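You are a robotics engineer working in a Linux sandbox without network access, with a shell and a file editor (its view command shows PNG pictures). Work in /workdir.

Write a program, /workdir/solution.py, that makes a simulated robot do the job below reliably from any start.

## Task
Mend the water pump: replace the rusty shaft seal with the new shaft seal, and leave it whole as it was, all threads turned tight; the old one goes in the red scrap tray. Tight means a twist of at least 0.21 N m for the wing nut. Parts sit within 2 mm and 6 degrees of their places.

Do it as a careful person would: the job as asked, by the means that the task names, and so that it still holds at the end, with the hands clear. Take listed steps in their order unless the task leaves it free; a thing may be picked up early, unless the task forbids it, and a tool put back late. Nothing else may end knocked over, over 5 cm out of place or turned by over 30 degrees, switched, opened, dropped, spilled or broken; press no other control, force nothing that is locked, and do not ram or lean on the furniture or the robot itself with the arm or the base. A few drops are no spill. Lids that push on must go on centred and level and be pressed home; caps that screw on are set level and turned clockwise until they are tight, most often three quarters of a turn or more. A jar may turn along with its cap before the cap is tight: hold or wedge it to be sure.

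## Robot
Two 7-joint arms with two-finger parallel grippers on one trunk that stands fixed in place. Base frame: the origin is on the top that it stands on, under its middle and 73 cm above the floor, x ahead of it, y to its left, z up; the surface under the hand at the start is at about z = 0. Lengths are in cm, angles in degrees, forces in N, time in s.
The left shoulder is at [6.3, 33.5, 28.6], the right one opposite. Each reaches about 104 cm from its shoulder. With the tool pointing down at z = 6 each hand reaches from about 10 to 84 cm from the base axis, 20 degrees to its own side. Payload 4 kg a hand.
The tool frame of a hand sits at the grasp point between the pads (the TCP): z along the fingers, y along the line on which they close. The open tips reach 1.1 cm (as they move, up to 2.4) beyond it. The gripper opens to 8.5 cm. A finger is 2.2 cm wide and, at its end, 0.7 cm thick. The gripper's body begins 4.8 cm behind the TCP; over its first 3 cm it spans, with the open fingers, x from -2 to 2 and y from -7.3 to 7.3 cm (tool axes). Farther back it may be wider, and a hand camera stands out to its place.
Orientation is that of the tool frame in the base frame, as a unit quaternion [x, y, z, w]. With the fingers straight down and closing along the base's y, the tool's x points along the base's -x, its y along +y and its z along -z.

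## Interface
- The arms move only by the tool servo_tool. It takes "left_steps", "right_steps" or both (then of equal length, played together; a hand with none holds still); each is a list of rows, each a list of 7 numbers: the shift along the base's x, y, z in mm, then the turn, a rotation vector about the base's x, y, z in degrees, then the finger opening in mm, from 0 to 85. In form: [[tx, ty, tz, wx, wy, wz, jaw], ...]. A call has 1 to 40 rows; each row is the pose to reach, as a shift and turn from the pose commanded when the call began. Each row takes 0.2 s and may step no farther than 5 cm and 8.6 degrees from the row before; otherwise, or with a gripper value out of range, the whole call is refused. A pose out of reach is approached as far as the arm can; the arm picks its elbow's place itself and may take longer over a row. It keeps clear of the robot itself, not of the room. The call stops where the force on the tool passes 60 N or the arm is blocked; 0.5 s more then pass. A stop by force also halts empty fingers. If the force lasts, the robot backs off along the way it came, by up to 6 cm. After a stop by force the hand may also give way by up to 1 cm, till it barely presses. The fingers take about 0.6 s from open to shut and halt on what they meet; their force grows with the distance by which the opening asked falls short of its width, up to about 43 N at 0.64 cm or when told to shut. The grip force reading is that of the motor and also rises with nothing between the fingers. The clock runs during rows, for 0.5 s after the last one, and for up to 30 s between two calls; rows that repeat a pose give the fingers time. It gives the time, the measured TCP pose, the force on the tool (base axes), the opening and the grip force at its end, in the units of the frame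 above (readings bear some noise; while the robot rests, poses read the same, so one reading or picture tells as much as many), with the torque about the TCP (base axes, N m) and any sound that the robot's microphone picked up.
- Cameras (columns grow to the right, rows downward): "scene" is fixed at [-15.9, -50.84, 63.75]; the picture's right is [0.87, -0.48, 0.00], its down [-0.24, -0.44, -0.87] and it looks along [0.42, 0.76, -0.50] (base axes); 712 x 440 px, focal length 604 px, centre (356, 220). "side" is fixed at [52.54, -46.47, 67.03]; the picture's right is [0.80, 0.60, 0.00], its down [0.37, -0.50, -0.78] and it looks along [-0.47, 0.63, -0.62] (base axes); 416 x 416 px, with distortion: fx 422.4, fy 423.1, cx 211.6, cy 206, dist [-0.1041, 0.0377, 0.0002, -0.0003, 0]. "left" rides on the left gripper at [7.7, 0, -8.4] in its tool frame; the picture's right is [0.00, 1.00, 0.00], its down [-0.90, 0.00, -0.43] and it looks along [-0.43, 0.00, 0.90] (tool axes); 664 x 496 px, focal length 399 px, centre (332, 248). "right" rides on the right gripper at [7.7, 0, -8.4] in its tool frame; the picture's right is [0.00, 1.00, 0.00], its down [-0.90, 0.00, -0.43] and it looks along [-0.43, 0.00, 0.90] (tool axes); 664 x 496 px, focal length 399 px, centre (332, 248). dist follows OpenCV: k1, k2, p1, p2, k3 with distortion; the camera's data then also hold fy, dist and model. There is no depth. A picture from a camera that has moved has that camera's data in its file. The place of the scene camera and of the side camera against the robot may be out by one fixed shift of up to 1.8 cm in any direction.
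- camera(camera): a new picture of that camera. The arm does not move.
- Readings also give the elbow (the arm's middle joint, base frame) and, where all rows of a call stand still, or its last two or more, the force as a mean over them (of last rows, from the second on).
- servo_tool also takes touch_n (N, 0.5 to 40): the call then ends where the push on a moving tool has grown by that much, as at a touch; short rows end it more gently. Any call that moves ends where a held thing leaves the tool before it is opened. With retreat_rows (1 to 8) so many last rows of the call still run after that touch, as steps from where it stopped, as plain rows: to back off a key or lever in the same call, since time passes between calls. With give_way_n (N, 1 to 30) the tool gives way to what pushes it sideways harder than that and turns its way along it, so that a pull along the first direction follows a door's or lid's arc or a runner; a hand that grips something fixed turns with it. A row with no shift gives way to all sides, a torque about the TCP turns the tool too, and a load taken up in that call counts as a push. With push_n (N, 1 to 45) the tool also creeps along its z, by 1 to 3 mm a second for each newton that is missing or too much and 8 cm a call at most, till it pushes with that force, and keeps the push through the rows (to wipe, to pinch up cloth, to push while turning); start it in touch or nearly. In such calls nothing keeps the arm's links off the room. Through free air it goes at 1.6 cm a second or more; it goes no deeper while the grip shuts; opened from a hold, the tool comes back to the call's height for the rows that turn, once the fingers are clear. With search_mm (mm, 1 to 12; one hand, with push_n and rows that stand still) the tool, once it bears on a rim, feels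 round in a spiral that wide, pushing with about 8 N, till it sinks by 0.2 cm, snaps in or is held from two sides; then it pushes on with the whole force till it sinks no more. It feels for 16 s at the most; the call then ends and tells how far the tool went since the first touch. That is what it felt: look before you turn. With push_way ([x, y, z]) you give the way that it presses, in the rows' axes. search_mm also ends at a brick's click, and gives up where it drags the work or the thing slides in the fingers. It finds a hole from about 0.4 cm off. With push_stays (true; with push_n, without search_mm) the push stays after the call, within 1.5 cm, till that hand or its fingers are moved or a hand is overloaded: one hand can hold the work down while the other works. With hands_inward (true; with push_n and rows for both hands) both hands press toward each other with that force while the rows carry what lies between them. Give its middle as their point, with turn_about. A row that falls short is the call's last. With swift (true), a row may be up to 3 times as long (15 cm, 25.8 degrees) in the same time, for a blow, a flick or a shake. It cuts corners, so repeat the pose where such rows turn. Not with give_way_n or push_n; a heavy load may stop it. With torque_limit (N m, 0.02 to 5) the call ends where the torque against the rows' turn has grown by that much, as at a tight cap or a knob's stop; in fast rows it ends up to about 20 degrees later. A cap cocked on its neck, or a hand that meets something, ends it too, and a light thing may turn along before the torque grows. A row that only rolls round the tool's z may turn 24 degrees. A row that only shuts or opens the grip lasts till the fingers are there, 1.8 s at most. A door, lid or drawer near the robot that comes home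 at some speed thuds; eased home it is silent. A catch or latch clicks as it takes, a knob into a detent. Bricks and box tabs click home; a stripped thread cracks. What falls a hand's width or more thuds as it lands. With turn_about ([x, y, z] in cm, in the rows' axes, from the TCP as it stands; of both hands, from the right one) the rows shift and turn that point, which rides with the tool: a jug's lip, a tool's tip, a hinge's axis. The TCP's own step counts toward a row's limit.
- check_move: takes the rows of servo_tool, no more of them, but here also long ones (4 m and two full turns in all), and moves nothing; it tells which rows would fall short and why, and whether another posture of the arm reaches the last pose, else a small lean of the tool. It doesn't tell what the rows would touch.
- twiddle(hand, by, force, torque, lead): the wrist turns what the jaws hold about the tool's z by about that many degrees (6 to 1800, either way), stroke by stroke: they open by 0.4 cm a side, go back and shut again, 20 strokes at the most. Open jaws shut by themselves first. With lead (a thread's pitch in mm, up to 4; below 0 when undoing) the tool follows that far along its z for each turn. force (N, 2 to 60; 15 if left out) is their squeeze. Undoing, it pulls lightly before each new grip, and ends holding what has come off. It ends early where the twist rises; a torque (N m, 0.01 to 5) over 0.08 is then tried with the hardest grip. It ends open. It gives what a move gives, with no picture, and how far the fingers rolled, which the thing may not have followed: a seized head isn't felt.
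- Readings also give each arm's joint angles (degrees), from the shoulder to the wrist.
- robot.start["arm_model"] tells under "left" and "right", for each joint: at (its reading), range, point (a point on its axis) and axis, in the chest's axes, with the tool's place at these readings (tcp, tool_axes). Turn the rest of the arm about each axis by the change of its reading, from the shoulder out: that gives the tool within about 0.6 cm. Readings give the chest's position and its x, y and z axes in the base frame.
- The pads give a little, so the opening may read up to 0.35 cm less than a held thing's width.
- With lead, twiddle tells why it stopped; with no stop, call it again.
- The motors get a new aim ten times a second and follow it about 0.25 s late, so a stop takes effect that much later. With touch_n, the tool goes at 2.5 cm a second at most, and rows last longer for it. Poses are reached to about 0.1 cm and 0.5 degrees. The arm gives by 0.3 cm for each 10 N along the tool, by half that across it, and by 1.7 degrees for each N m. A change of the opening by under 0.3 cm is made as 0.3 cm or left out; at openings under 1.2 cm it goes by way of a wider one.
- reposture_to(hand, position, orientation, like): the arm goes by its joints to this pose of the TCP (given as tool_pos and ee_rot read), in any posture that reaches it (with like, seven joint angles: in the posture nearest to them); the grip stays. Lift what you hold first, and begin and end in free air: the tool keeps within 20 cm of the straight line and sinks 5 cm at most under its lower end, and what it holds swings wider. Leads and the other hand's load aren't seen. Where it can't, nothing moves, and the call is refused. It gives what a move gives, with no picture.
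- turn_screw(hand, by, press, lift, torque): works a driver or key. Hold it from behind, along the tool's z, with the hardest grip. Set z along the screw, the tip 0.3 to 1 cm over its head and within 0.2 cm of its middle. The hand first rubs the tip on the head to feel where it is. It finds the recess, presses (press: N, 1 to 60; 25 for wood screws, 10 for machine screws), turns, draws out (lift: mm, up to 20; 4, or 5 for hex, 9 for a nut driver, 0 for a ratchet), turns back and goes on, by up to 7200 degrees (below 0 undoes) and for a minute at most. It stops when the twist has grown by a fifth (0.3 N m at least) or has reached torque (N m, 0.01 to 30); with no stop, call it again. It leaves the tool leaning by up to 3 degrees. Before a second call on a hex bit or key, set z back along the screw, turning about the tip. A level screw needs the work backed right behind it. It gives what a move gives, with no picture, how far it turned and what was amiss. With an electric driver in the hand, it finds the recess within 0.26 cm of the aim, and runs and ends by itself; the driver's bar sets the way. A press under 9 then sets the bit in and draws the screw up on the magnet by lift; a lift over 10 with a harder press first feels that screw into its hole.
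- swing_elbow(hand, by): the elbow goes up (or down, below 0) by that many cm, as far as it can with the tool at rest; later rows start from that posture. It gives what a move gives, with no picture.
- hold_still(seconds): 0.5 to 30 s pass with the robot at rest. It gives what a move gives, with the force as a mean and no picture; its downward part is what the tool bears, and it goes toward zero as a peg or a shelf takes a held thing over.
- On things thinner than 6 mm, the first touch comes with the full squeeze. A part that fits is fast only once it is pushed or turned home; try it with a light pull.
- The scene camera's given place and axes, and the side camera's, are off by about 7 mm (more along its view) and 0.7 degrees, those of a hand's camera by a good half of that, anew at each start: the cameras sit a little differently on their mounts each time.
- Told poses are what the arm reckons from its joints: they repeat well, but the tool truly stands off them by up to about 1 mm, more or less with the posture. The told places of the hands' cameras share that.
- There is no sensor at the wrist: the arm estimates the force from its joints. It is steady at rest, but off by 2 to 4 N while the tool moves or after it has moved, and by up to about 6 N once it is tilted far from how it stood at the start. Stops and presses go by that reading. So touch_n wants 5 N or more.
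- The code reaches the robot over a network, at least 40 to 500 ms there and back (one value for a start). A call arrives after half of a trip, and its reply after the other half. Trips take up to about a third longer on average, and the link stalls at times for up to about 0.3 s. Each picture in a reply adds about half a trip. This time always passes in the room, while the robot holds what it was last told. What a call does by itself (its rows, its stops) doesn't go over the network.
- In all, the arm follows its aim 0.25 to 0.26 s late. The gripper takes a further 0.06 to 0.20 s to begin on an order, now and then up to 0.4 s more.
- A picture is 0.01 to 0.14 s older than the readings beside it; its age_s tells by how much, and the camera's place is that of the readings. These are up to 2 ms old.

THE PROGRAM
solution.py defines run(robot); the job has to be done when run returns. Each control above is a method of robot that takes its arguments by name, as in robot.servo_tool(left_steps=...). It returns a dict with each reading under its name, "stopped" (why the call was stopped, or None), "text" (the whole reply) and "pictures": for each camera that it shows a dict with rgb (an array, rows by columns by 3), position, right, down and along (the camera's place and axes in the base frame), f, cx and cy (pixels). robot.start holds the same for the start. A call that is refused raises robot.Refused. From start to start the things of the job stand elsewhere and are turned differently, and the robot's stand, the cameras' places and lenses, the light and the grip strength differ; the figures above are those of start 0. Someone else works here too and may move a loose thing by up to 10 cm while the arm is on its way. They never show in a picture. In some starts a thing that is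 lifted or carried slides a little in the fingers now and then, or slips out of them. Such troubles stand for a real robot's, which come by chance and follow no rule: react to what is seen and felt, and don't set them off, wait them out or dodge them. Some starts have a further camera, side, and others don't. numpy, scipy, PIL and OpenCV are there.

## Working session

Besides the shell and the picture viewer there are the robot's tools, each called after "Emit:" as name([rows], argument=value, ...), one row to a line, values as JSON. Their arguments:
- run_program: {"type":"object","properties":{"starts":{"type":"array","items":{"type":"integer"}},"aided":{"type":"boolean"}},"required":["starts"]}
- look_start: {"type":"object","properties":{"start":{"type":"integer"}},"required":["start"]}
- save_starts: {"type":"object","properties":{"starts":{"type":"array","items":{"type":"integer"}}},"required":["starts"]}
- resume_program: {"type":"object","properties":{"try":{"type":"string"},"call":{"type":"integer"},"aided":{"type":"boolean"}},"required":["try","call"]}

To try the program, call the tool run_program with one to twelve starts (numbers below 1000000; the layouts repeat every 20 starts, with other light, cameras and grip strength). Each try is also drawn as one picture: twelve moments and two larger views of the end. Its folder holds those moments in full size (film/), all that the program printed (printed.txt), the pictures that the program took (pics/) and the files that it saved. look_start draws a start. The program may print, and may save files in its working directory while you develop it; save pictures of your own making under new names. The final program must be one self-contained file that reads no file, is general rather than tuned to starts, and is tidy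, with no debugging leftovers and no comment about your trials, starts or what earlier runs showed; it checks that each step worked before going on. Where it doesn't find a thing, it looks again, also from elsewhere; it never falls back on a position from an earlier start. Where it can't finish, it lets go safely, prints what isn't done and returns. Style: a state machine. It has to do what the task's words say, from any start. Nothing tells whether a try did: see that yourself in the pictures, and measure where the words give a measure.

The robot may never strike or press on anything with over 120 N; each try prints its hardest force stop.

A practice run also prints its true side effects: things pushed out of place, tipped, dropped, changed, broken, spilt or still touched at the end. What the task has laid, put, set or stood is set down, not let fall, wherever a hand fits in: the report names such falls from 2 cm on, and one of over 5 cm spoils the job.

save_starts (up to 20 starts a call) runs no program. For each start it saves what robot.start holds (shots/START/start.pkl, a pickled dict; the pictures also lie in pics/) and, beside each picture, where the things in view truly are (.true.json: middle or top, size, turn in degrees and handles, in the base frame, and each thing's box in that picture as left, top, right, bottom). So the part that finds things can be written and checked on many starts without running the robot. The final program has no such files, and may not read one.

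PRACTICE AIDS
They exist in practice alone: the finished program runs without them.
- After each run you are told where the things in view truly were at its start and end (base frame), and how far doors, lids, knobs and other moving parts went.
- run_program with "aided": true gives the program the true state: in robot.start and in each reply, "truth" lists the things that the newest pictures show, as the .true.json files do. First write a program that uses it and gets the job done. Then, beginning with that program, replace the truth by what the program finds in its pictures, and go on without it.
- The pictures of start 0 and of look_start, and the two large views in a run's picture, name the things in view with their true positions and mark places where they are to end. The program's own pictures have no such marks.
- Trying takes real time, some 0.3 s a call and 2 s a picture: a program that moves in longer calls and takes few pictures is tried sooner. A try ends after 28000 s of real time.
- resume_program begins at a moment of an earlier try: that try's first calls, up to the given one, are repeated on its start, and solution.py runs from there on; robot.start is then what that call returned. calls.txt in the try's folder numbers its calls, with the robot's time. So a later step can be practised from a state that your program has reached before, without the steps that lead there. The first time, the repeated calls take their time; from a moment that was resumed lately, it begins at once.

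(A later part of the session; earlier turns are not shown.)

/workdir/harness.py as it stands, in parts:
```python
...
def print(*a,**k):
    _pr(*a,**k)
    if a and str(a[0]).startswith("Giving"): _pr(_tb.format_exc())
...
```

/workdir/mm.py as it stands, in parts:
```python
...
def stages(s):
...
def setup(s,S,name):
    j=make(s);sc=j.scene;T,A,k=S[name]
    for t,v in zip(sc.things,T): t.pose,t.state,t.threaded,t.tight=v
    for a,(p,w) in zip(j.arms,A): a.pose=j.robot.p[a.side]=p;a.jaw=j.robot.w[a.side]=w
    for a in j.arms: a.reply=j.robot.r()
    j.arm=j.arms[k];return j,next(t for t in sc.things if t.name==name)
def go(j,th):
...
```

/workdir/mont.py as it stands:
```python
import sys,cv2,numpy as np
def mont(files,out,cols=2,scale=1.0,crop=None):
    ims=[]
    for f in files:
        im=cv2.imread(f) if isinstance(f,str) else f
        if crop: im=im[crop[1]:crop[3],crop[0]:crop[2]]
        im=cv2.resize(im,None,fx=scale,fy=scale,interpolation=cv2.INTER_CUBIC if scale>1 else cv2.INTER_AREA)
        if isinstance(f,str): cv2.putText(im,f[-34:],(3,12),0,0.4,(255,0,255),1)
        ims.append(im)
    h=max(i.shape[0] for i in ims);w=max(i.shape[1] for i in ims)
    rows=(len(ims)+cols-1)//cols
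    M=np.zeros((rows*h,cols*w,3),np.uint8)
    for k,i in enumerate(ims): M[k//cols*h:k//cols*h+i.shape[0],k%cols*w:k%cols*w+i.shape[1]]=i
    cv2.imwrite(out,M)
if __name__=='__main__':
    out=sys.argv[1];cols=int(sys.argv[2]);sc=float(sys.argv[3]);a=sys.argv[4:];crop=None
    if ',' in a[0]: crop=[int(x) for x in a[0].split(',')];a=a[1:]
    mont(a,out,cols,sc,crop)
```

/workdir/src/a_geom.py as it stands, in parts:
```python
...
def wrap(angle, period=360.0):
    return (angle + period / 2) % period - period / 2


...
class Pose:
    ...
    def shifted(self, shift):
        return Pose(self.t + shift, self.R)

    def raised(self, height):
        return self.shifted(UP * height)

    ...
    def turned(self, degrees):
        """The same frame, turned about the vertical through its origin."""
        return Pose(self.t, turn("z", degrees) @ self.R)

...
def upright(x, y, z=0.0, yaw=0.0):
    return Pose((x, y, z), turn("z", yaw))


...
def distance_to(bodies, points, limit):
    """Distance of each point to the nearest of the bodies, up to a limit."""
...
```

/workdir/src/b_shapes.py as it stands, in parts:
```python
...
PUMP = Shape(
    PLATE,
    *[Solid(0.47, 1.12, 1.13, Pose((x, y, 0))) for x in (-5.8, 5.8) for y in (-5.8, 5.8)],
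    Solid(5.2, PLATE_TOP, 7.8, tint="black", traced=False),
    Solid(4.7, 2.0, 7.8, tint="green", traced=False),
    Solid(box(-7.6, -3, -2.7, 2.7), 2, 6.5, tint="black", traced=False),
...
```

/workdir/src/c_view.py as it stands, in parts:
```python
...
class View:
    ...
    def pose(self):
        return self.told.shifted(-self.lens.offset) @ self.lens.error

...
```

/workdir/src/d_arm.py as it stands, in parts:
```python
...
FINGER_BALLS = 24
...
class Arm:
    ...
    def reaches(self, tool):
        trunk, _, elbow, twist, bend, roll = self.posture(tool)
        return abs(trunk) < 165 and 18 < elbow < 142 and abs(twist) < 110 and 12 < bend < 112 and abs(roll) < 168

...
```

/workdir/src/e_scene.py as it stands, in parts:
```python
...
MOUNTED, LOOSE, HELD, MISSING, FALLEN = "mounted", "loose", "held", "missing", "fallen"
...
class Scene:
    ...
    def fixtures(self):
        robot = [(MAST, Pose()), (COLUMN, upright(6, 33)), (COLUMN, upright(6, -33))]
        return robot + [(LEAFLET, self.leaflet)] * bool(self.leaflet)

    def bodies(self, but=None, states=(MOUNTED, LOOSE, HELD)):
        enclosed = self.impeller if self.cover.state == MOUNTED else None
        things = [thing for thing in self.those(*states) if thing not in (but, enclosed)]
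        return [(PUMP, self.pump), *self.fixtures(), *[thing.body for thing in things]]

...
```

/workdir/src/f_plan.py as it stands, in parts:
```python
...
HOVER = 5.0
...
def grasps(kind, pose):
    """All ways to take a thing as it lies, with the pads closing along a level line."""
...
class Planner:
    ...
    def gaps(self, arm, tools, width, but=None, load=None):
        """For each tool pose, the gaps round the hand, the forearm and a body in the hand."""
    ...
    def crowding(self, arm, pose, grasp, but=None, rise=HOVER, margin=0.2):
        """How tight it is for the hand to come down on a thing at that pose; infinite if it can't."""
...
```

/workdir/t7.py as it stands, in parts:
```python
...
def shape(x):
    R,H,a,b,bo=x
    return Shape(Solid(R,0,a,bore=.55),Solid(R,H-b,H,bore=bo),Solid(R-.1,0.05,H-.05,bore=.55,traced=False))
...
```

```bash
cd /workdir && cat src/d_arm.py; cat t35.py mm.py
```

```text
# ---------------------------------------------------------------------- arms

SHOULDER_HEIGHT, UPPER_ARM, FOREARM, HAND = 28.6, 42.1, 31.4, 30.95
WIDE_OPEN = 8.5
SLACK = 1.3
STRIDE = 3.2
FINGER_BALLS = 24


class Setback(Exception):
    """A step did not work; the job goes on from where things now are."""


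class Stuck(Exception):
    """The job cannot be finished."""


def tool_pose(point, yaw, tilt=0.0):
    """The fingers pointing down, leant by tilt about the line on which they close."""
    return Pose(point, turn("z", yaw) @ turn("y", 180 + tilt))


def parts(path):
    """The path in equal pieces that each fit into one call."""
    return np.array_split(np.array(path, object), len(path) // 21 + 1)


def hand_balls(width):
    """Balls (x, y, z, radius) in the tool frame that hold the hand; those of the fingers first."""
    w, tip = width / 2, tip_reach(width - SLACK)
    finger = [(1.08, w, tip, 0), (1.08, w + 0.7, tip, 0), (0.7, w + 0.35, tip - 0.4, 0.4),
              (0.55, w + 0.7, tip - 1.5, 0.7), (0.4, w + 0.9, tip - 3.0, 0.9), (0.4, w + 1.85, -2.8, 1.6),
              (0.3, 0.6 * w + 3.1, -4.7, 2.0), (0.3, 4.8, -7, 2.2)]
    fingers = [(a * x, b * y, z, r) for x, y, z, r in finger for a in (1, -1) for b in (1, -1)]
    barrel = [(0, 0, -z, 4) for z in np.arange(10.5, 25, 2)] + [(0, 0, -27, 4.8), (0, 0, -HAND, 5.6)]
    plug = [*product([-4.4], (-0.7, 0.7), (-9.1, -10.9), [1.15]), *product([-5.4], (-1.6, 1.6), (-8.2, -11.8), [0.1])]
    cameras = [(8.2, 0, -9.75, 1.5), (7.2, 0, -10.2, 1.4), (8.4, 0, -11.5, 1.6), (4.9, 0, -11.9, 1.1),
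               *[(6.2, y, -15.3, 1.75) for y in np.linspace(-3.4, 3.4, 5)]]
    return np.array(fingers + barrel + plug + cameras)


class Arm:
    """One arm. Its pose and jaw are those last commanded; lengths are in cm."""

    def __init__(self, robot, side):
        self.robot, self.side = robot, side
        self.sign = 1 if side == "right" else -1
        self.shoulder = np.array([6.2, -33.2 * self.sign, SHOULDER_HEIGHT])
        self.lens = Lens()
        self.reply = robot.start
        self.pose, self.jaw = self.measured, min(self.width, WIDE_OPEN)
        self.load_width = 0.0
        self.trail = []

    def reading(self, name):
        return self.reply[f"{self.side}_{name}"]

    @property
    def measured(self):
        return Pose(self.reading("tool_pos"), Rotation.from_quat(self.reading("ee_rot")).as_matrix())

    @property
    def width(self):
        return self.reading("width")

    @property
    def squeeze(self):
        return self.reading("grasp_force")

    def posture(self, tool):
        """Angles of trunk, shoulder, elbow and the three of the wrist, with the elbow on top."""
        wrist = tool((0, 0, -HAND)) - self.shoulder
        cos = np.clip((wrist @ wrist - UPPER_ARM ** 2 - FOREARM ** 2) / (2 * UPPER_ARM * FOREARM), -1, 1)
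        elbow = np.degrees(np.arccos(cos))
        shoulder = (heading((wrist[2], np.hypot(*wrist[:2])))
                    - heading((UPPER_ARM + FOREARM * cos, FOREARM * np.sqrt(1 - cos ** 2))))
        m = turn("y", -shoulder - elbow) @ turn("z", -heading(wrist)) @ tool.R @ turn("z", 180)
        return np.array([heading(wrist), shoulder, elbow,
                         heading(m[:, 2]), Pose(R=m).lean, heading((-m[2, 0], m[2, 1]))])

    def reaches(self, tool):
        trunk, _, elbow, twist, bend, roll = self.posture(tool)
        return abs(trunk) < 165 and 18 < elbow < 142 and abs(twist) < 110 and 12 < bend < 112 and abs(roll) < 168

    def links(self, angles):
        """The tool's pose, the wrist and the elbow in a posture."""
        trunk, shoulder, elbow, twist, bend, roll = angles
        upper = Pose(self.shoulder, turn("z", trunk) @ turn("y", shoulder))
        fore = upper @ Pose(UP * UPPER_ARM, turn("y", elbow))
        hand = fore @ Pose(UP * FOREARM, turn("z", twist) @ turn("y", bend) @ turn("z", roll - 180))
        return hand @ Pose(UP * HAND), hand.t, fore.t

    def drawn_in(self, trunk, roll):
        """The tool's pose with the upper arm upright and the hand hanging high over the bench."""
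        return self.links((trunk, 4, 79, 0, 97, roll))[0]

    def arc(self, start, end):
        """Tool poses on the straight way of the joints from start (left out) to end."""
        postures = np.linspace(self.posture(start), self.posture(end), int(self.effort(start, end) / 7.5) + 2)
        return [self.links(angles)[0] for angles in postures[1:]]

    def effort(self, start, end):
        """How far the joints have to go, the slow ones counting more."""
        return np.linalg.norm((self.posture(end) - self.posture(start)) * (2.2, 2, 1.5, 1, 1, 1))

    def look(self):
        picture = self.robot.camera(camera=self.side)["pictures"][self.side]
        return View(picture, self.measured.t, self.width, self.lens)

    def servo(self, rows, checked=True, **options):
        """Plays rows of shift (mm), turn and opening (mm); tells whether they were stopped."""
        rows = np.array(rows, float)
        self.reply = self.robot.servo_tool(**{f"{self.side}_steps": rows.tolist()}, **options)
        self.pose = Pose(self.pose.t + rows[-1, :3] / 10, spin(rows[-1, 3:6]) @ self.pose.R)
        stopped = bool(self.reply["stopped"])
        if stopped or not checked:
            self.pose = self.measured
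        elif not self.is_at(self.pose):
            self.pose = self.measured
            raise Setback(f"the {self.side} arm fell short")
        self.check_load()
        return stopped

    def check_load(self):
        if self.width < self.load_width / 3 - 0.1:
            self.load_width = 0.0
            raise Setback(f"the {self.side} hand has lost what it held")

    def is_at(self, tool):
        now = self.measured
        return np.linalg.norm(now.t - tool.t) < 0.8 and np.linalg.norm(spin_of(now.R @ tool.R.T)) < 5

    def follow(self, path, **options):
        """Goes through the poses; tells whether it was stopped on the way."""
        for part in parts(path):
            rows = [[*10 * (p.t - self.pose.t), *spin_of(p.R @ self.pose.R.T), 10 * self.jaw] for p in part]
            if self.servo(rows, **options):
                return True
        return False

    def glide(self, *tools, step=STRIDE, **options):
        """Goes through free air, straight from pose to pose."""
        if self.follow(lines((self.pose, *tools), step), **options):
            raise Setback(f"the {self.side} arm was stopped")

    def lift(self, height):
        """Backs off upward, as far as it can."""
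        self.follow(line(self.pose, self.pose.raised(height), 1.4), checked=False)

    def feel(self, z, force):
        """Goes straight up or down to height z or to a touch; tells how far short it ended."""
        start = self.pose
        self.follow(line(start, start.at_height(z), 0.35), touch_n=force)
        self.pose = start.at_height(self.pose.t[2])
        return abs(self.pose.t[2] - z)

    def find_hole(self):
        """Feels round with a light push till what the hand holds sinks."""
        if not self.follow([self.pose] * 3, checked=False, push_n=8, push_way=[0, 0, -1], search_mm=3):
            self.lift(1.5)

    def twist(self):
        """The torque about the vertical on the resting hand, in N m."""
        readings = []
        for _ in range(3):
            self.reply = self.robot.hold_still(seconds=0.5)
            readings.append(self.reading("torque")[2])
        return np.mean(readings)

    def set_jaw(self, width):
        self.jaw, self.load_width = width, 0.0
        self.follow([self.pose] * 2)

    def roll(self, degrees, rise=0.0, jaw=None, **options):
        """Sets the jaw, if given, then turns about the vertical; tells whether it was stopped."""
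        n = int(abs(degrees) / 12.1) + 1
        self.jaw = self.jaw if jaw is None else jaw
        return self.servo([[0, 0, 10 * rise * k / n, 0, 0, degrees * k / n, 10 * self.jaw]
                           for k in range(1 if jaw is None else 0, n + 1)], **options)

    def swing(self, tool):
        """Goes to the pose by its joints and ends with the elbow on top."""
        trunk, shoulder, elbow, twist, bend, roll = self.posture(tool).tolist()
        like = [self.sign * trunk, shoulder, 0.0, elbow, -self.sign * twist, bend, -self.sign * roll]
        self.reply = self.robot.reposture_to(hand=self.side, position=tool.t.tolist(), like=like,
                                             orientation=Rotation.from_matrix(tool.R).as_quat().tolist())
        self.pose = tool
        if self.reply["stopped"] or not self.is_at(tool):
            self.pose = self.measured
            raise Setback(f"the {self.side} arm did not get there")
        self.check_load()

    def raise_elbow(self):
        """Brings the elbow back on top if it has drifted aside."""
        if abs(self.reading("joint angles")[2]) > 5:
            self.swing(self.pose)


from mm import *
_fp=lambda p:'(%.1f %.1f %.1f y%.0f l%.0f)'%(*p.t,wrap(p.yaw),p.lean)
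a=sys.argv[1].split(':');s=int(a[0]);S=stages(s);j,th=setup(s,S,next(n for n in S if n.startswith(a[1])));th.pose=upright(float(a[2]),float(a[3]),0,float(a[4]));p=j.planner
for arm in j.arms:
    G=[g for g in grasps(th.kind,th.pose) if np.isfinite(p.crowding(arm,th.pose,g))]
    print(arm.side,len(G));seen=set()
    for g in sorted(G,key=lambda g:g.awkwardness):
        t=(th.pose@g).raised(HOVER);key=(round(t.yaw/10),round(t.lean/10))
        if key in seen: continue
        seen.add(key);j.robot.w[arm.side]=g.opening;arm.reply=j.robot.r()
        print('  %.0f w%.1f'%(g.awkwardness,g.width),_fp(t),' '.join(('%.1f@%d'%(x.min(),x.argmin()) if arm.reaches(t.raised(h)) else 'x') for h in (0,3,7,12,17,23,30) for x in [p.gaps(arm,[t.raised(h)],g.opening)]),bool(p.way(arm,t)))
"""mm.py a:b | s:x:y:yaw : a loose thing is moved by up to 10 cm before it goes on the pump; kinematic test"""
from mock import *
import io,contextlib,copy
class Done(BaseException): pass
def stages(s):
    j=make(s);S={};ch=j.choose
    def choose():
        n=ch()
        if n==j.plan and j.target==TO_PUMP and j.thing.name not in S:
            S[j.thing.name]=([(t.pose,t.state,t.threaded,t.tight) for t in j.scene.things],[(a.pose,a.jaw) for a in j.arms],j.arms.index(j.arm))
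        return n
    j.choose=j.survey=choose
    with contextlib.redirect_stdout(io.StringIO()): j.run()
    return S
def setup(s,S,name):
    j=make(s);sc=j.scene;T,A,k=S[name]
    for t,v in zip(sc.things,T): t.pose,t.state,t.threaded,t.tight=v
    for a,(p,w) in zip(j.arms,A): a.pose=j.robot.p[a.side]=p;a.jaw=j.robot.w[a.side]=w
    for a in j.arms: a.reply=j.robot.r()
    j.arm=j.arms[k];return j,next(t for t in sc.things if t.name==name)
def go(j,th):
    ch=j.choose;o=io.StringIO();t=time.time();info='%s %.1f:%.1f:%.0f (pump%+.0f%+.0f)'%(th.name,*th.pose.t[:2],th.pose.yaw,*(th.pose.t-j.scene.pump.t)[:2])
    def choose():
        if th.state==MOUNTED: raise Done()
        return ch()
    j.choose=j.survey=choose
    with contextlib.redirect_stdout(o):
        try: j.run();ok='FAIL'
        except Done: ok='ok'
    msgs=Counter(l[:40] for l in o.getvalue().split('\n') if l and not l.startswith('Not done'))
    return ('meh' if msgs and ok=='ok' else ok),'%s %s cpu%.0f %s'%(info,' '.join(t[3:] for t in j.trace)[:90],time.time()-t,dict(msgs) or '')
if __name__=='__main__':
  for arg in sys.argv[1:]:
    a=arg.split(':')
    if len(a)>2:
        s=int(a[0]);S=stages(s);j,th=setup(s,S,next(n for n in S if n.startswith(a[1])));th.pose=upright(float(a[2]),float(a[3]),0,float(a[4]));print(s,*go(j,th),flush=True);continue
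    for seed in range(int(a[0]),int(a[1])):
        s=seed%20;S=stages(s);g=np.random.default_rng(seed)
        for name in list(S)*4:
            j,th=setup(s,S,name);sc=j.scene;p0=th.pose
            while 1:
                an=g.uniform(0,6.28);th.pose=p0.shifted(g.uniform(4,10)*np.array([np.cos(an),np.sin(an),0])).turned(g.uniform(-30,30))
                if distance_to(sc.bodies(th),th.pose(th.kind.shape.corners),1).min()>.1 and th.pose.t[0]>-3: break
            print(s,*go(j,th),flush=True)
```

```bash
cd /workdir && ls runs | grep 031 && ls runs/031_start999993 runs/031_start999993/film && ls runs/031_start999993/pics | tail -8 && cat runs/031_start999993/printed.txt && timeout 300 python3 t35.py 13:first:14.3:-11.7:41
```

```text
031_start212
031_start213
031_start214
031_start215
031_start216
031_start217
031_start218
031_start219
031_start40126
031_start523462
031_start81347
031_start999993
runs/031_start999993:
calls.txt
film
film.png
pics
printed.txt
solution.py

runs/031_start999993/film:
00_0s.png
01_46s.png
02_72s.png
03_120s.png
04_155s.png
05_198s.png
06_248s.png
07_313s.png
08_393s.png
09_543s.png
10_671s.png
11_798s.png
334_right.json
334_right.png
338_right.json
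338_right.png
341_right.json
341_right.png
344_right.json
344_right.png
approach: there is no free way
approach: there is no free way
approach: there is no free way
approach: there is no free way
approach: there is no free way
approach: there is no free way
approach: there is no free way
Giving up: could not bring the first wing nut to the pump.
Not done: the first wing nut is not on the pump; the second wing nut is not on the pump.
left 0
right 4
  101 w2.9 (13.0 -12.0 7.2 y-169 l115) 0.7@8 2.0@0 x x 3.4@41 3.4@41 3.4@41 False
```

```bash
cd /workdir && cat src/a_geom.py && cat mock.py
```

```text
"""Mends the water pump: nuts, cover and impeller off, seals changed, all put back and tightened.

The hand cameras find each thing by fitting a model of its shape to their pictures.
A state machine (Job) takes each next step from what is then on the pump.
Lengths are in cm, angles in degrees and forces in N, all in the base frame unless said otherwise.
"""

from collections import Counter
from itertools import groupby, islice, product

import cv2
import numpy as np
from scipy.optimize import minimize
from scipy.spatial.transform import Rotation


# ------------------------------------------------------------------ geometry

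UP = np.array([0.0, 0.0, 1.0])


def turn(axis, degrees):
    """Rotation matrix about 'x', 'y' or 'z'."""
    c, s = np.cos(np.radians(degrees)), np.sin(np.radians(degrees))
    i = "xyz".index(axis)
    j, k = (i + 1) % 3, (i + 2) % 3
    m = np.eye(3)
    m[j, j], m[j, k], m[k, j], m[k, k] = c, -s, s, c
    return m


def spin(vector):
    """Rotation matrix of a rotation vector in degrees."""
    return Rotation.from_rotvec(vector, degrees=True).as_matrix()


def spin_of(matrix):
    """Rotation vector, in degrees, of a rotation matrix."""
    return Rotation.from_matrix(matrix).as_rotvec(degrees=True)


def heading(vector):
    return float(np.degrees(np.arctan2(vector[1], vector[0])))


def wrap(angle, period=360.0):
    return (angle + period / 2) % period - period / 2


def unit(vectors):
    return vectors / (np.linalg.norm(vectors, axis=-1, keepdims=True) + 1e-12)


def apart(a, b):
    """Distance between two points as seen from above."""
    return float(np.hypot(a[0] - b[0], a[1] - b[1]))


class Pose:
    """A rigid frame: origin t and axes R (as columns)."""

    def __init__(self, t=(0, 0, 0), R=None):
        self.t = np.array(t, float)
        self.R = np.eye(3) if R is None else R

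    def __call__(self, points):
        return np.asarray(points, float) @ self.R.T + self.t

    def __matmul__(self, other):
        return Pose(self(other.t), self.R @ other.R)

    def inverse(self):
        return Pose(-self.t @ self.R, self.R.T)

    def local(self, points):
        return (np.asarray(points, float) - self.t) @ self.R

    def shifted(self, shift):
        return Pose(self.t + shift, self.R)

    def raised(self, height):
        return self.shifted(UP * height)

    def at_height(self, z):
        return self.raised(z - self.t[2])

    def turned(self, degrees):
        """The same frame, turned about the vertical through its origin."""
        return Pose(self.t, turn("z", degrees) @ self.R)

    @property
    def yaw(self):
        return heading(self.R[:, 1]) - 90.0

    @property
    def lean(self):
        return float(np.degrees(np.arccos(np.clip(self.R[2, 2], -1, 1))))


def upright(x, y, z=0.0, yaw=0.0):
    return Pose((x, y, z), turn("z", yaw))


class Solid:
    """A circle (given by its radius) or an anticlockwise convex polygon,
    drawn out along the z axis of its frame from low to high."""

    def __init__(self, section, low, high, frame=None, bore=0.0, tint=None, traced=True):
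        self.section, self.low, self.high, self.bore = section, low, high, bore
        self.frame = frame or Pose()
        self.tint, self.traced = tint, traced
        self.radius = section if np.isscalar(section) else None
        if self.radius:
            rims = [self._circle(r) for r in (self.radius, bore) if r]
            outline = rims[0][0]
        else:
            outline = np.array(section, float)
            sides = np.roll(outline, -1, 0) - outline
            self.normals = unit(sides[:, ::-1] * [1, -1])
            self.offsets = (self.normals * outline).sum(1)
            rims = [self._line(*pair) for pair in zip(outline, sides)]
        points, tangents = (np.vstack(column) for column in zip(*rims))
        self.corners = self.frame(self._at_both_ends(outline))
        self.points = self.frame(self._at_both_ends(points))
        self.tangents = np.tile(tangents, (2, 1)) @ self.frame.R[:, :2].T

    @staticmethod
    def _circle(radius):
        a = np.linspace(0, 2 * np.pi, int(10 + 20 * radius ** 0.8), endpoint=False)
        return radius * np.c_[np.cos(a), np.sin(a)], np.c_[-np.sin(a), np.cos(a)]

    @staticmethod
    def _line(start, side):
        n = int(1 + 5 * np.sqrt(np.linalg.norm(side)))
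        return start + np.outer((np.arange(n) + 0.5) / n, side), np.tile(unit(side), (n, 1))

    def _at_both_ends(self, flat):
        return np.vstack([np.c_[flat, np.full(len(flat), z)] for z in (self.low, self.high)])

    def moved(self, pose):
        return Solid(self.section, self.low, self.high, pose @ self.frame,
                     self.bore, self.tint, self.traced)

    def distance(self, points):
        """Roughly the distance to the surface; below zero inside."""
        p = self.frame.local(points)
        if self.radius:
            r = np.hypot(p[..., 0], p[..., 1])
            side = np.maximum(r - self.radius, self.bore - r) if self.bore else r - self.radius
        else:
            side = (p[..., :2] @ self.normals.T - self.offsets).max(-1)
        end = np.maximum(self.low - p[..., 2], p[..., 2] - self.high)
        outside = np.hypot(np.maximum(side, 0), np.maximum(end, 0))
        return outside + np.minimum(np.maximum(side, end), 0)


class Shape:
    """A thing made of solids. A body is a shape together with its pose."""

    def __init__(self, *solids):
        self.solids = solids
        traced = [s for s in solids if s.traced] or solids
        self.points = np.vstack([s.points for s in traced])
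        self.tangents = np.vstack([s.tangents for s in traced])
        self.corners = np.vstack([s.corners for s in solids])
        self.low, self.high = self.corners.min(0), self.corners.max(0)


def box(x0, x1, y0, y1):
    return [(x0, y0), (x1, y0), (x1, y1), (x0, y1)]


def bar(start, end, width):
    """The rectangle of that width along a line."""
    start, end = np.array(start), np.array(end)
    side = unit(end - start)[::-1] * [1, -1] * width / 2
    return [start + side, end + side, end - side, start - side]


def distance_to(bodies, points, limit):
    """Distance of each point to the nearest of the bodies, up to a limit."""
    nearest = np.full(points.shape[:-1], float(limit))
    for shape, pose in bodies:
        p = pose.local(points)
        within = (p > shape.low - limit) & (p < shape.high + limit)
        close = within[..., 0] & within[..., 1] & within[..., 2]
        if close.any():
            p = p[close]
            nearest[close] = np.min([nearest[close]] + [s.distance(p) for s in shape.solids], 0)
    return nearest


def line(start, end, step, twist=8.4):
    """Poses from start (left out) to end, no more than step and twist apart."""
    shift, rotation = end.t - start.t, spin_of(end.R @ start.R.T)
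    n = int(max(np.linalg.norm(shift) / step, np.linalg.norm(rotation) / twist)) + 1
    return [Pose(start.t + shift * k / n, spin(rotation * k / n) @ start.R)
            for k in range(1, n + 1)]


def lines(poses, step, twist=8.4):
    """The same through several poses."""
    return [pose for start, end in zip(poses, poses[1:]) for pose in line(start, end, step, twist)]


import os;os.environ['OMP_NUM_THREADS']=os.environ['OPENBLAS_NUM_THREADS']='1'
from dev import *
import json,sys
def layout(s):
    T=json.load(open('/workdir/layouts.json'))[str(s)];T.setdefault('red scrap tray',dict(centre=[30,12],yaw=20));return T
class Robot:
    class Refused(Exception): pass
    def __init__(s):
        s.p={'left':tool_pose((35,13,44),0),'right':tool_pose((33,-17,43),0)};s.w={'left':8.5,'right':8.5};s.t=0;s.g=0;s.start=s.r()
    def r(s,stopped=None):
        d=dict(stopped=stopped,t=s.t,text='')
        for h in s.p: d.update({h+'_tool_pos':s.p[h].t,h+'_ee_rot':Rotation.from_matrix(s.p[h].R).as_quat(),h+'_width':s.w[h],h+'_joint angles':[0]*7,h+'_grasp_force':s.g})
        return d
    def reposture_to(s,hand,position,orientation,like):
        s.p[hand]=Pose(position,Rotation.from_quat(orientation).as_matrix());s.t+=1.5;return s.r()
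    def hold_still(s,seconds): return {**s.r(),**{h+'_torque':[0,0,.5*(s.w[h]<2)] for h in s.w}}
    def check_move(s,**k): return {'text':'every row is in reach'}
    def servo_tool(s,**k):
        h='left' if 'left_steps' in k else 'right';rows=np.array(k[h+'_steps']);assert 1<=len(rows)<=40
        d=np.diff(np.vstack([np.zeros(7),rows]),axis=0);assert np.linalg.norm(d[:,:3],axis=1).max()<=50
        R=[np.eye(3)]+[spin(r[3:6]) for r in rows];a=max(np.linalg.norm(spin_of(x@y.T)) for x,y in zip(R,R[1:]))
        assert a<=8.6 or (a<24 and abs(rows[:,3:5]).max()==0),a
        p=s.p[h];s.p[h]=Pose(p.t+rows[-1,:3]/10,R[-1]@p.R);s.t+=.2*len(rows)+.8;j=s.job
        s.w[h]=rows[-1,6]/10 or j.grasp.width;f=sys._getframe();names=[]
        while f: names.append(f.f_code.co_name);f=f.f_back
        s.g=s.g+.5 if 'tighten' in names else 0
        if 'touch_n' in k and 'steer' not in names and j.thing.state==HELD and rows[-1,2]<0: s.p[h]=s.p[h].at_height((j.goal@j.grasp).t[2]);return s.r('touch')
        return s.r()
class FV:
    def __init__(s,arm): s.tool=arm.pose;s.pose=arm.pose@CAMERA_MOUNT
Arm.look=lambda a:FV(a)
Scene.review=lambda s,v,*a:s.those(LOOSE)
Scene.refit_pump=lambda *a:None
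def _i(s,v,t): t.pose=t.pose.at_height(min(t.pose.t[2],14.7));return 14.1 if sys._getframe(2).f_code.co_name=='tighten' else t.pose.t[2]
Scene.inspect=_i
Job.check_hold=lambda j,v:True
Job.find_hold=lambda j:j.carry
Job.calibrate=lambda j:setattr(j.arm.lens,'calibrated',True)
_rel=Job.release
def rel(j,p,st):
    t=j.goal@j.grasp;j.trace.append('%s>%s(%s %.0f,%.0f y%.0f t%.0f)'%(j.thing.name[:3],j.target[0],j.arm.side[0],*j.goal.t[:2],wrap(t.yaw),180-t.lean));_rel(j,j.goal if j.target==TO_OPEN else p,LOOSE if st==FALLEN else st)
Job.release=rel
def make(s):
    T=layout(s);r=Robot();j=r.job=Job(r);sc=j.scene;j.trace=[]
    c=T['pump cover']['centre'];sc.place_pump(upright(round(c[0]+1.2),c[1]))
    t=T['leaflet'];sc.leaflet=upright(*t['centre'][:2],0,t['yaw']+90)@Pose((-9.3,0,0))
    t=T['red scrap tray'];sc.tray.pose=upright(*t['centre'][:2],0,t['yaw']);sc.tray.state=LOOSE
    t=T.get('new shaft seal',{'centre':[30,-28]});sc.new_seal.pose=upright(*t['centre'][:2]);sc.new_seal.state=LOOSE
    sc.bench=(abs(MAP[...,1])<47)&(MAP[...,0]>2)&(MAP[...,0]<42)
    j.arm=j.main_arm=min(j.arms,key=lambda arm:abs(apart(arm.shoulder,sc.pump.t)-48));j.arm.lens.calibrated=True
    j.survey=j.choose
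    return j
if __name__=='__main__':
    for s in map(int,sys.argv[1:]):
        j=make(s);t=time.time();sc=j.scene
        print(s,sc.pump.t[:2],sc.new_seal.pose.t[:2],[np.round(j.planner.sweep(j.arm,n) or 0) for n in sc.nuts],end=' ')
        j.run();print('   ',' '.join(j.trace),'t%.0f cpu%.0f'%(j.robot.t,time.time()-t))
```

```bash
cd /workdir && cat > t36.py <<'E'
from mm import *
_fp=lambda p:'(%.1f %.1f %.1f y%.0f l%.0f)'%(*p.t,wrap(p.yaw),p.lean)
a=sys.argv[1].split(':');s=int(a[0]);S=stages(s);j,th=setup(s,S,next(n for n in S if n.startswith(a[1])));th.pose=upright(float(a[2]),float(a[3]),0,float(a[4]));p=j.planner
print('pump',j.scene.pump.t,'leaflet',_fp(j.scene.leaflet))
for off in (0,1):
  if off: j.scene.cover.state=MISSING
  for arm in j.arms:
    R=[]
    for g in grasps(th.kind,th.pose):
        tools=[(th.pose@g).raised(h) for h in np.linspace(0,HOVER,4)]
        if not (arm.reaches(tools[0]) and arm.reaches(tools[-1])): continue
        x=p.gaps(arm,tools,g.opening)
        R.append((x[:,FINGER_BALLS:].min(),x.min(),np.unravel_index(x.argmin(),x.shape),g,np.isfinite(p.crowding(arm,th.pose,g))))
    print('cover off' if off else 'cover on',arm.side,len(R),sum(r[4] for r in R))
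    seen=set()
    for r in sorted(R,key=lambda r:-min(r[0],r[1]+.12)):
        t=th.pose@r[3];key=(round(t.yaw/10),round(t.lean/10))
        if key in seen: continue
        seen.add(key);print('   %.2f %.2f'%r[:2],[int(i) for i in r[2]],_fp(t),'w%.1f a%.0f'%(r[3].width,r[3].awkwardness))
        if len(seen)>7: break
E
timeout 500 python3 t36.py 13:first:14.3:-11.7:41; ls runs/031_start999993/pics | grep png | tail -22 | tr '\n' ' '; cat pv.py
```

```text
pump [ 24. -12.   0.] leaflet (41.7 -22.7 0.0 y14 l0)
cover on left 1348 0
   0.65 -0.03 [1, 7] (14.1 -11.7 2.8 y11 l160) w2.9 a56
   0.19 -0.03 [1, 4] (14.1 -11.7 2.8 y-169 l160) w2.9 a56
   1.00 -0.09 [1, 4] (13.9 -11.8 2.8 y-169 l150) w2.9 a66
   1.36 -0.09 [1, 7] (13.9 -11.8 2.8 y11 l150) w2.9 a66
   0.35 -0.22 [1, 6] (14.1 -11.6 2.8 y-19 l160) w2.1 a67
   0.19 -0.22 [1, 5] (14.1 -11.6 2.8 y161 l160) w2.1 a67
   -0.36 -0.36 [0, 62] (13.7 -11.8 3.1 y11 l145) w2.9 a89
   -0.36 -0.36 [0, 62] (13.7 -11.8 3.1 y-169 l145) w2.9 a89
cover on right 358 4
   0.87 0.38 [0, 4] (13.0 -12.0 2.4 y-169 l115) w2.9 a112
   0.52 -0.27 [1, 6] (14.0 -11.6 2.8 y-19 l155) w2.1 a72
   -0.66 -0.66 [0, 41] (13.9 -11.6 3.1 y-19 l150) w2.1 a95
   -0.15 -1.02 [0, 21] (14.1 -11.5 2.8 y131 l155) w1.5 a50
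   0.02 -1.09 [0, 18] (14.1 -10.7 2.6 y-79 l130) w2.1 a97
   0.14 -1.13 [0, 18] (14.1 -10.8 2.7 y-79 l135) w2.1 a92
   -1.19 -1.28 [0, 22] (14.2 -11.6 2.8 y-49 l160) w1.5 a45
   -0.65 -1.49 [0, 21] (14.2 -11.6 2.8 y131 l165) w1.5 a40
cover off left 1348 18
   0.34 0.27 [0, 23] (13.6 -11.8 2.9 y11 l175) w2.9 a69
   0.25 0.12 [0, 20] (14.0 -11.8 2.8 y-169 l170) w2.9 a51
   0.25 0.12 [0, 23] (14.0 -11.8 2.7 y11 l170) w2.9 a46
   0.49 0.10 [1, 7] (14.2 -11.7 2.8 y11 l165) w2.9 a51
   0.87 -0.03 [1, 4] (14.1 -11.7 2.8 y-169 l160) w2.9 a56
   1.36 -0.09 [1, 4] (13.9 -11.8 2.8 y-169 l150) w2.9 a66
   1.36 -0.09 [1, 7] (13.9 -11.8 2.8 y11 l150) w2.9 a66
   0.02 -0.15 [0, 22] (13.7 -11.5 2.8 y-19 l175) w2.1 a73
cover off right 358 4
   0.87 0.38 [0, 4] (13.0 -12.0 2.4 y-169 l115) w2.9 a112
   0.52 -0.27 [1, 6] (14.0 -11.6 2.8 y-19 l155) w2.1 a72
   -0.66 -0.66 [0, 41] (13.9 -11.6 3.1 y-19 l150) w2.1 a95
   -0.73 -0.96 [0, 23] (14.6 -11.6 2.9 y11 l170) w2.9 a57
   -0.15 -1.02 [0, 21] (14.1 -11.5 2.8 y131 l155) w1.5 a50
   0.02 -1.09 [0, 18] (14.1 -10.7 2.6 y-79 l130) w2.1 a97
   0.14 -1.13 [0, 18] (14.1 -10.8 2.7 y-79 l135) w2.1 a92
   -1.19 -1.28 [0, 22] (14.2 -11.6 2.8 y-49 l160) w1.5 a45
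224_left.png 232_left.png 239_left.png 244_left.png 255_left.png 260_left.png 266_left.png 275_left.png 280_left.png 286_left.png 290_left.png 311_right.png 315_right.png 319_right.png 321_right.png 324_right.png 328_right.png 331_right.png 334_right.png 338_right.png 341_right.png 344_right.png """pv.py run cols scale pic...: montage of the program's pictures by their number"""
import sys,glob,os
from mont import mont
F=[f for f in sorted(glob.glob(f'runs/{sys.argv[1]}/pics/*.png'),key=lambda f:int(os.path.basename(f).split('_')[0])) if '/000_' not in f]
mont([F[int(i)] for i in sys.argv[4:]],'v/m.png',int(sys.argv[2]),float(sys.argv[3]))
```

View /workdir/runs/031_start999993/film.png

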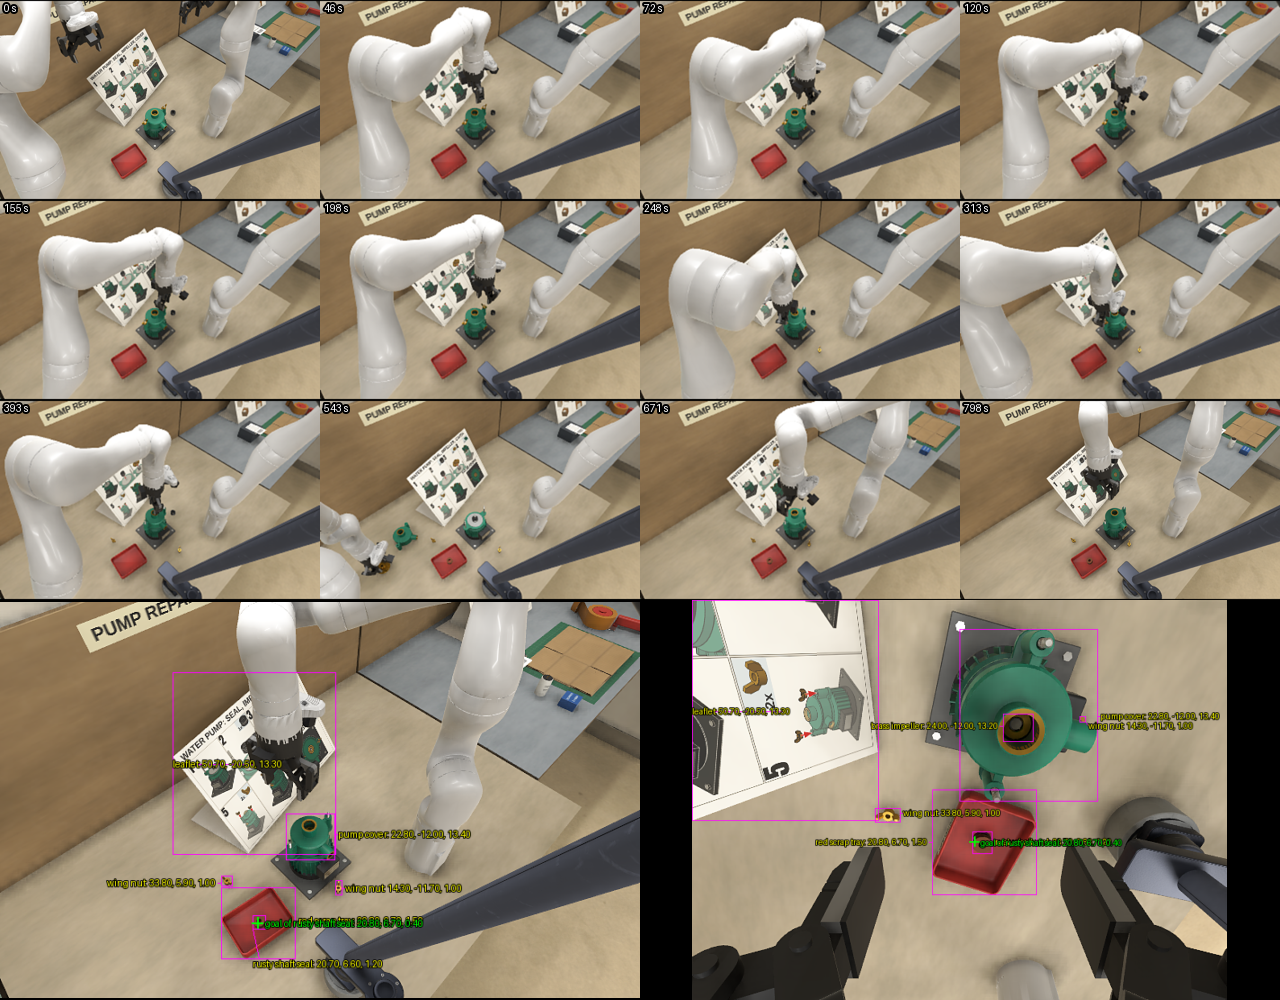

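```bash
cd /workdir && cat > mn.py <<'E'
"""mn.py a:b : like mm.py, but only places close to something else (hard places); prints the share of such places"""
from mm import *
for arg in sys.argv[1:]:
    a=arg.split(':')
    for seed in range(int(a[0]),int(a[1])):
        s=seed%20;S=stages(s);g=np.random.default_rng(seed)
        for name in list(S)*2+[n for n in S if 'nut' in n or 'seal' in n]*2:
            j,th=setup(s,S,name);sc=j.scene;p0=th.pose
            for k in range(300):
                an=g.uniform(0,6.28);th.pose=p0.shifted(g.uniform(4,10)*np.array([np.cos(an),np.sin(an),0])).turned(g.uniform(-60,60))
                c=th.pose(th.kind.shape.corners);d=distance_to([(PUMP,sc.pump),*sc.fixtures()],c,5).min()
                if .3<d<2.2 and distance_to(sc.bodies(th),c,1).min()>.3 and th.pose.t[0]>-3:
                    print(s,*go(j,th),'gap%.1f'%d,flush=True);break
E
(timeout 1500 python3 mn.py 0:10 > /tmp/mn_a0 2>&1 &); (timeout 1500 python3 mn.py 10:20 > /tmp/mn_a1 2>&1 &); sleep 420; cat /tmp/mn_a0 /tmp/mn_a1 | awk '{print $2}' | sort | uniq -c; grep -hv ' ok ' /tmp/mn_a0 /tmp/mn_a1 | cut -c1-220; tail -qn1 /tmp/mn_a0 /tmp/mn_a1 | cut -c1-50; cat dev.py
```

```text
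      2 FAIL
     11 meh
    237 ok
2 meh second wing nut 27.6:-3.6:-146 (pump-1+8) >b(r 29,3 y-30 t25) >p(l 29,-6 y-153 t0) cpu22 {'approach: there is no free way': 2} gap0.5
4 FAIL second wing nut 40.7:11.4:72 (pump+17+18)  cpu7 {'Giving up: no hand can get at the second': 1} gap0.6
4 meh first wing nut 21.3:-15.8:-242 (pump-3-9) >b(l 24,-22 y90 t20) >p(l 24,-13 y-161 t0) cpu6 {'approach: there is no free way': 1} gap1.0
5 FAIL first wing nut 21.8:-20.1:-226 (pump-2-8)  cpu93 {'approach: there is no free way': 11, 'Giving up: could not bring the first win': 1} gap0.3
10 meh first wing nut 27.8:-15.4:-239 (pump-1-8) >b(l 22,-22 y-30 t35) >p(l 29,-13 y24 t0) cpu5 {'approach: there is no free way': 1} gap0.6
14 meh second wing nut 23.8:1.3:-133 (pump-0+8) >b(l 28,8 y-110 t25) >p(l 24,-1 y-155 t0) cpu9 {'approach: there is no free way': 2} gap0.5
14 meh second wing nut 22.1:2.5:-125 (pump-2+9) >b(l 28,8 y-130 t5) >p(l 24,-1 y-155 t0) cpu5 {'approach: there is no free way': 2} gap1.5
14 meh second wing nut 21.3:1.7:-149 (pump-3+9) >b(r 28,8 y-30 t25) >p(l 24,-1 y-155 t0) cpu15 {'approach: there is no free way': 1} gap0.6
15 meh second wing nut 27.9:-8.5:-191 (pump-1+8) >b(r 35,-2 y-70 t25) >p(l 29,-11 y-155 t0) cpu18 {'approach: there is no free way': 2} gap0.5
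16 meh first wing nut 27.2:-20.6:-246 (pump-2-9) >b(l 7,-13 y130 t30) >p(l 29,-18 y-158 t0) cpu6 {'approach: there is no free way': 1} gap0.9
17 meh second wing nut 24.9:-3.9:72 (pump-4+8) >b(r 18,3 y-120 t30) >p(l 29,-6 y27 t0) cpu12 {'approach: there is no free way': 3} gap0.3
17 meh second wing nut 8.1:2.4:69 (pump-21+14) >b(l 18,3 y20 t25) >p(l 29,-6 y27 t0) cpu9 {'approach: there is no free way': 2} gap1.7
17 meh first wing nut 32.3:-20.7:56 (pump+3-9) >b(l 25,-27 y150 t15) >p(l 29,-18 y22 t0) cpu8 {'approach: there is no free way': 2} gap0.8
6 ok first wing nut 18.2:-26.2:-241 (pump-1-9) >b(
19 ok second wing nut 23.1:-3.6:-161 (pump+4+8) >b
import glob,pickle,time
exec(''.join(open(f).read() for f in sorted(glob.glob('/workdir/src/*.py'))))
from mont import mont
np.set_printoptions(suppress=True,precision=3,linewidth=200)
def load(d): return pickle.load(open(f'/workdir/runs/{d}/log.pkl','rb'))
def draw(v,raw,bodies,crop,sc=3,others=()):
    im=cv2.resize(raw[crop[1]:crop[3],crop[0]:crop[2],::-1],None,fx=sc,fy=sc,interpolation=cv2.INTER_CUBIC)
    for i,(s,p) in enumerate(bodies):
        _,px,_=v.visible_edges(s,p,[b for j,b in enumerate(bodies) if j!=i]+list(others))
        for q in (px+.5-crop[:2])*sc-.5: cv2.circle(im,(int(round(q[0])),int(round(q[1]))),1,(255,0,255),-1)
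    return im
```

```bash
cd /workdir && cat > mo.py <<'E'
"""mo.py a:b : a nut stands in front of the connector box / anywhere close round the pump"""
from mm import *
for arg in sys.argv[1:]:
    a=arg.split(':')
    for seed in range(int(a[0]),int(a[1])):
        s=seed%20;S=stages(s);g=np.random.default_rng(seed)
        for i in range(8):
            j,th=setup(s,S,'first wing nut');sc=j.scene
            for k in range(300):
                th.pose=upright(*sc.pump((g.uniform(-12,-8.3),g.uniform(-4,4),0))[:2],0,g.uniform(0,180))
                if distance_to(sc.bodies(th),th.pose(th.kind.shape.corners),1).min()>.3:
                    print(s,*go(j,th),flush=True);break
E
sleep 100; cat /tmp/mn_a0 /tmp/mn_a1 | awk '{print $2}' | sort | uniq -c; pgrep -fa mn.py; (timeout 1500 python3 mo.py 0:10 > /tmp/mo_a0 2>&1 &); (timeout 1500 python3 mo.py 10:20 > /tmp/mo_a1 2>&1 &); sleep 440; cat /tmp/mo_a0 /tmp/mo_a1 | awk '{print $2}' | sort | uniq -c; grep -hv ' ok ' /tmp/mo_a0 /tmp/mo_a1 | cut -c1-180; tail -qn1 /tmp/mo_a0 /tmp/mo_a1 | cut -c1-50
```

```text
      3 FAIL
     11 meh
    268 ok
12526 timeout 1500 python3 mn.py 0:10
     13 FAIL
    147 ok
0 FAIL first wing nut 15.5:-4.5:0 (pump-9+3)  cpu12 {'Giving up: no hand can get at the first ': 1}
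4 FAIL first wing nut 15.5:-6.9:-184 (pump-9+0)  cpu7 {'Giving up: no hand can get at the first ': 1}
6 FAIL first wing nut 9.9:-20.6:37 (pump-9-4)  cpu48 {'approach: there is no free way': 12, 'Giving up: could not bring the first win': 1}
6 FAIL first wing nut 9.8:-16.7:19 (pump-9+0)  cpu4 {'Giving up: no hand can get at the first ': 1}
8 FAIL first wing nut 14.2:-5.8:-196 (pump-10+1)  cpu5 {'Giving up: no hand can get at the first ': 1}
11 FAIL first wing nut 20.0:-11.6:-183 (pump-9+0)  cpu7 {'Giving up: no hand can get at the first ': 1}
12 FAIL first wing nut 15.2:-21.0:-263 (pump-9-4)  cpu61 {'approach: there is no free way': 8, 'Giving up: could not bring the first win': 1}
14 FAIL first wing nut 14.4:-5.1:72 (pump-10+2)  cpu8 {'Giving up: no hand can get at the first ': 1}
14 FAIL first wing nut 15.4:-5.0:-184 (pump-9+2)  cpu7 {'Giving up: no hand can get at the first ': 1}
15 FAIL first wing nut 20.4:-17.3:-186 (pump-9-0)  cpu4 {'Giving up: no hand can get at the first ': 1}
19 FAIL first wing nut 8.6:-8.6:49 (pump-10+3)  cpu6 {'Giving up: no hand can get at the first ': 1}
19 FAIL first wing nut 9.4:-8.7:9 (pump-10+3)  cpu5 {'Giving up: no hand can get at the first ': 1}
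19 FAIL first wing nut 8.7:-9.2:-207 (pump-10+3)  cpu5 {'Giving up: no hand can get at the first ': 1}
9 ok first wing nut 19.1:-8.6:16 (pump-10+3) >p(l 
19 FAIL first wing nut 8.7:-9.2:-207 (pump-10+3)  
```

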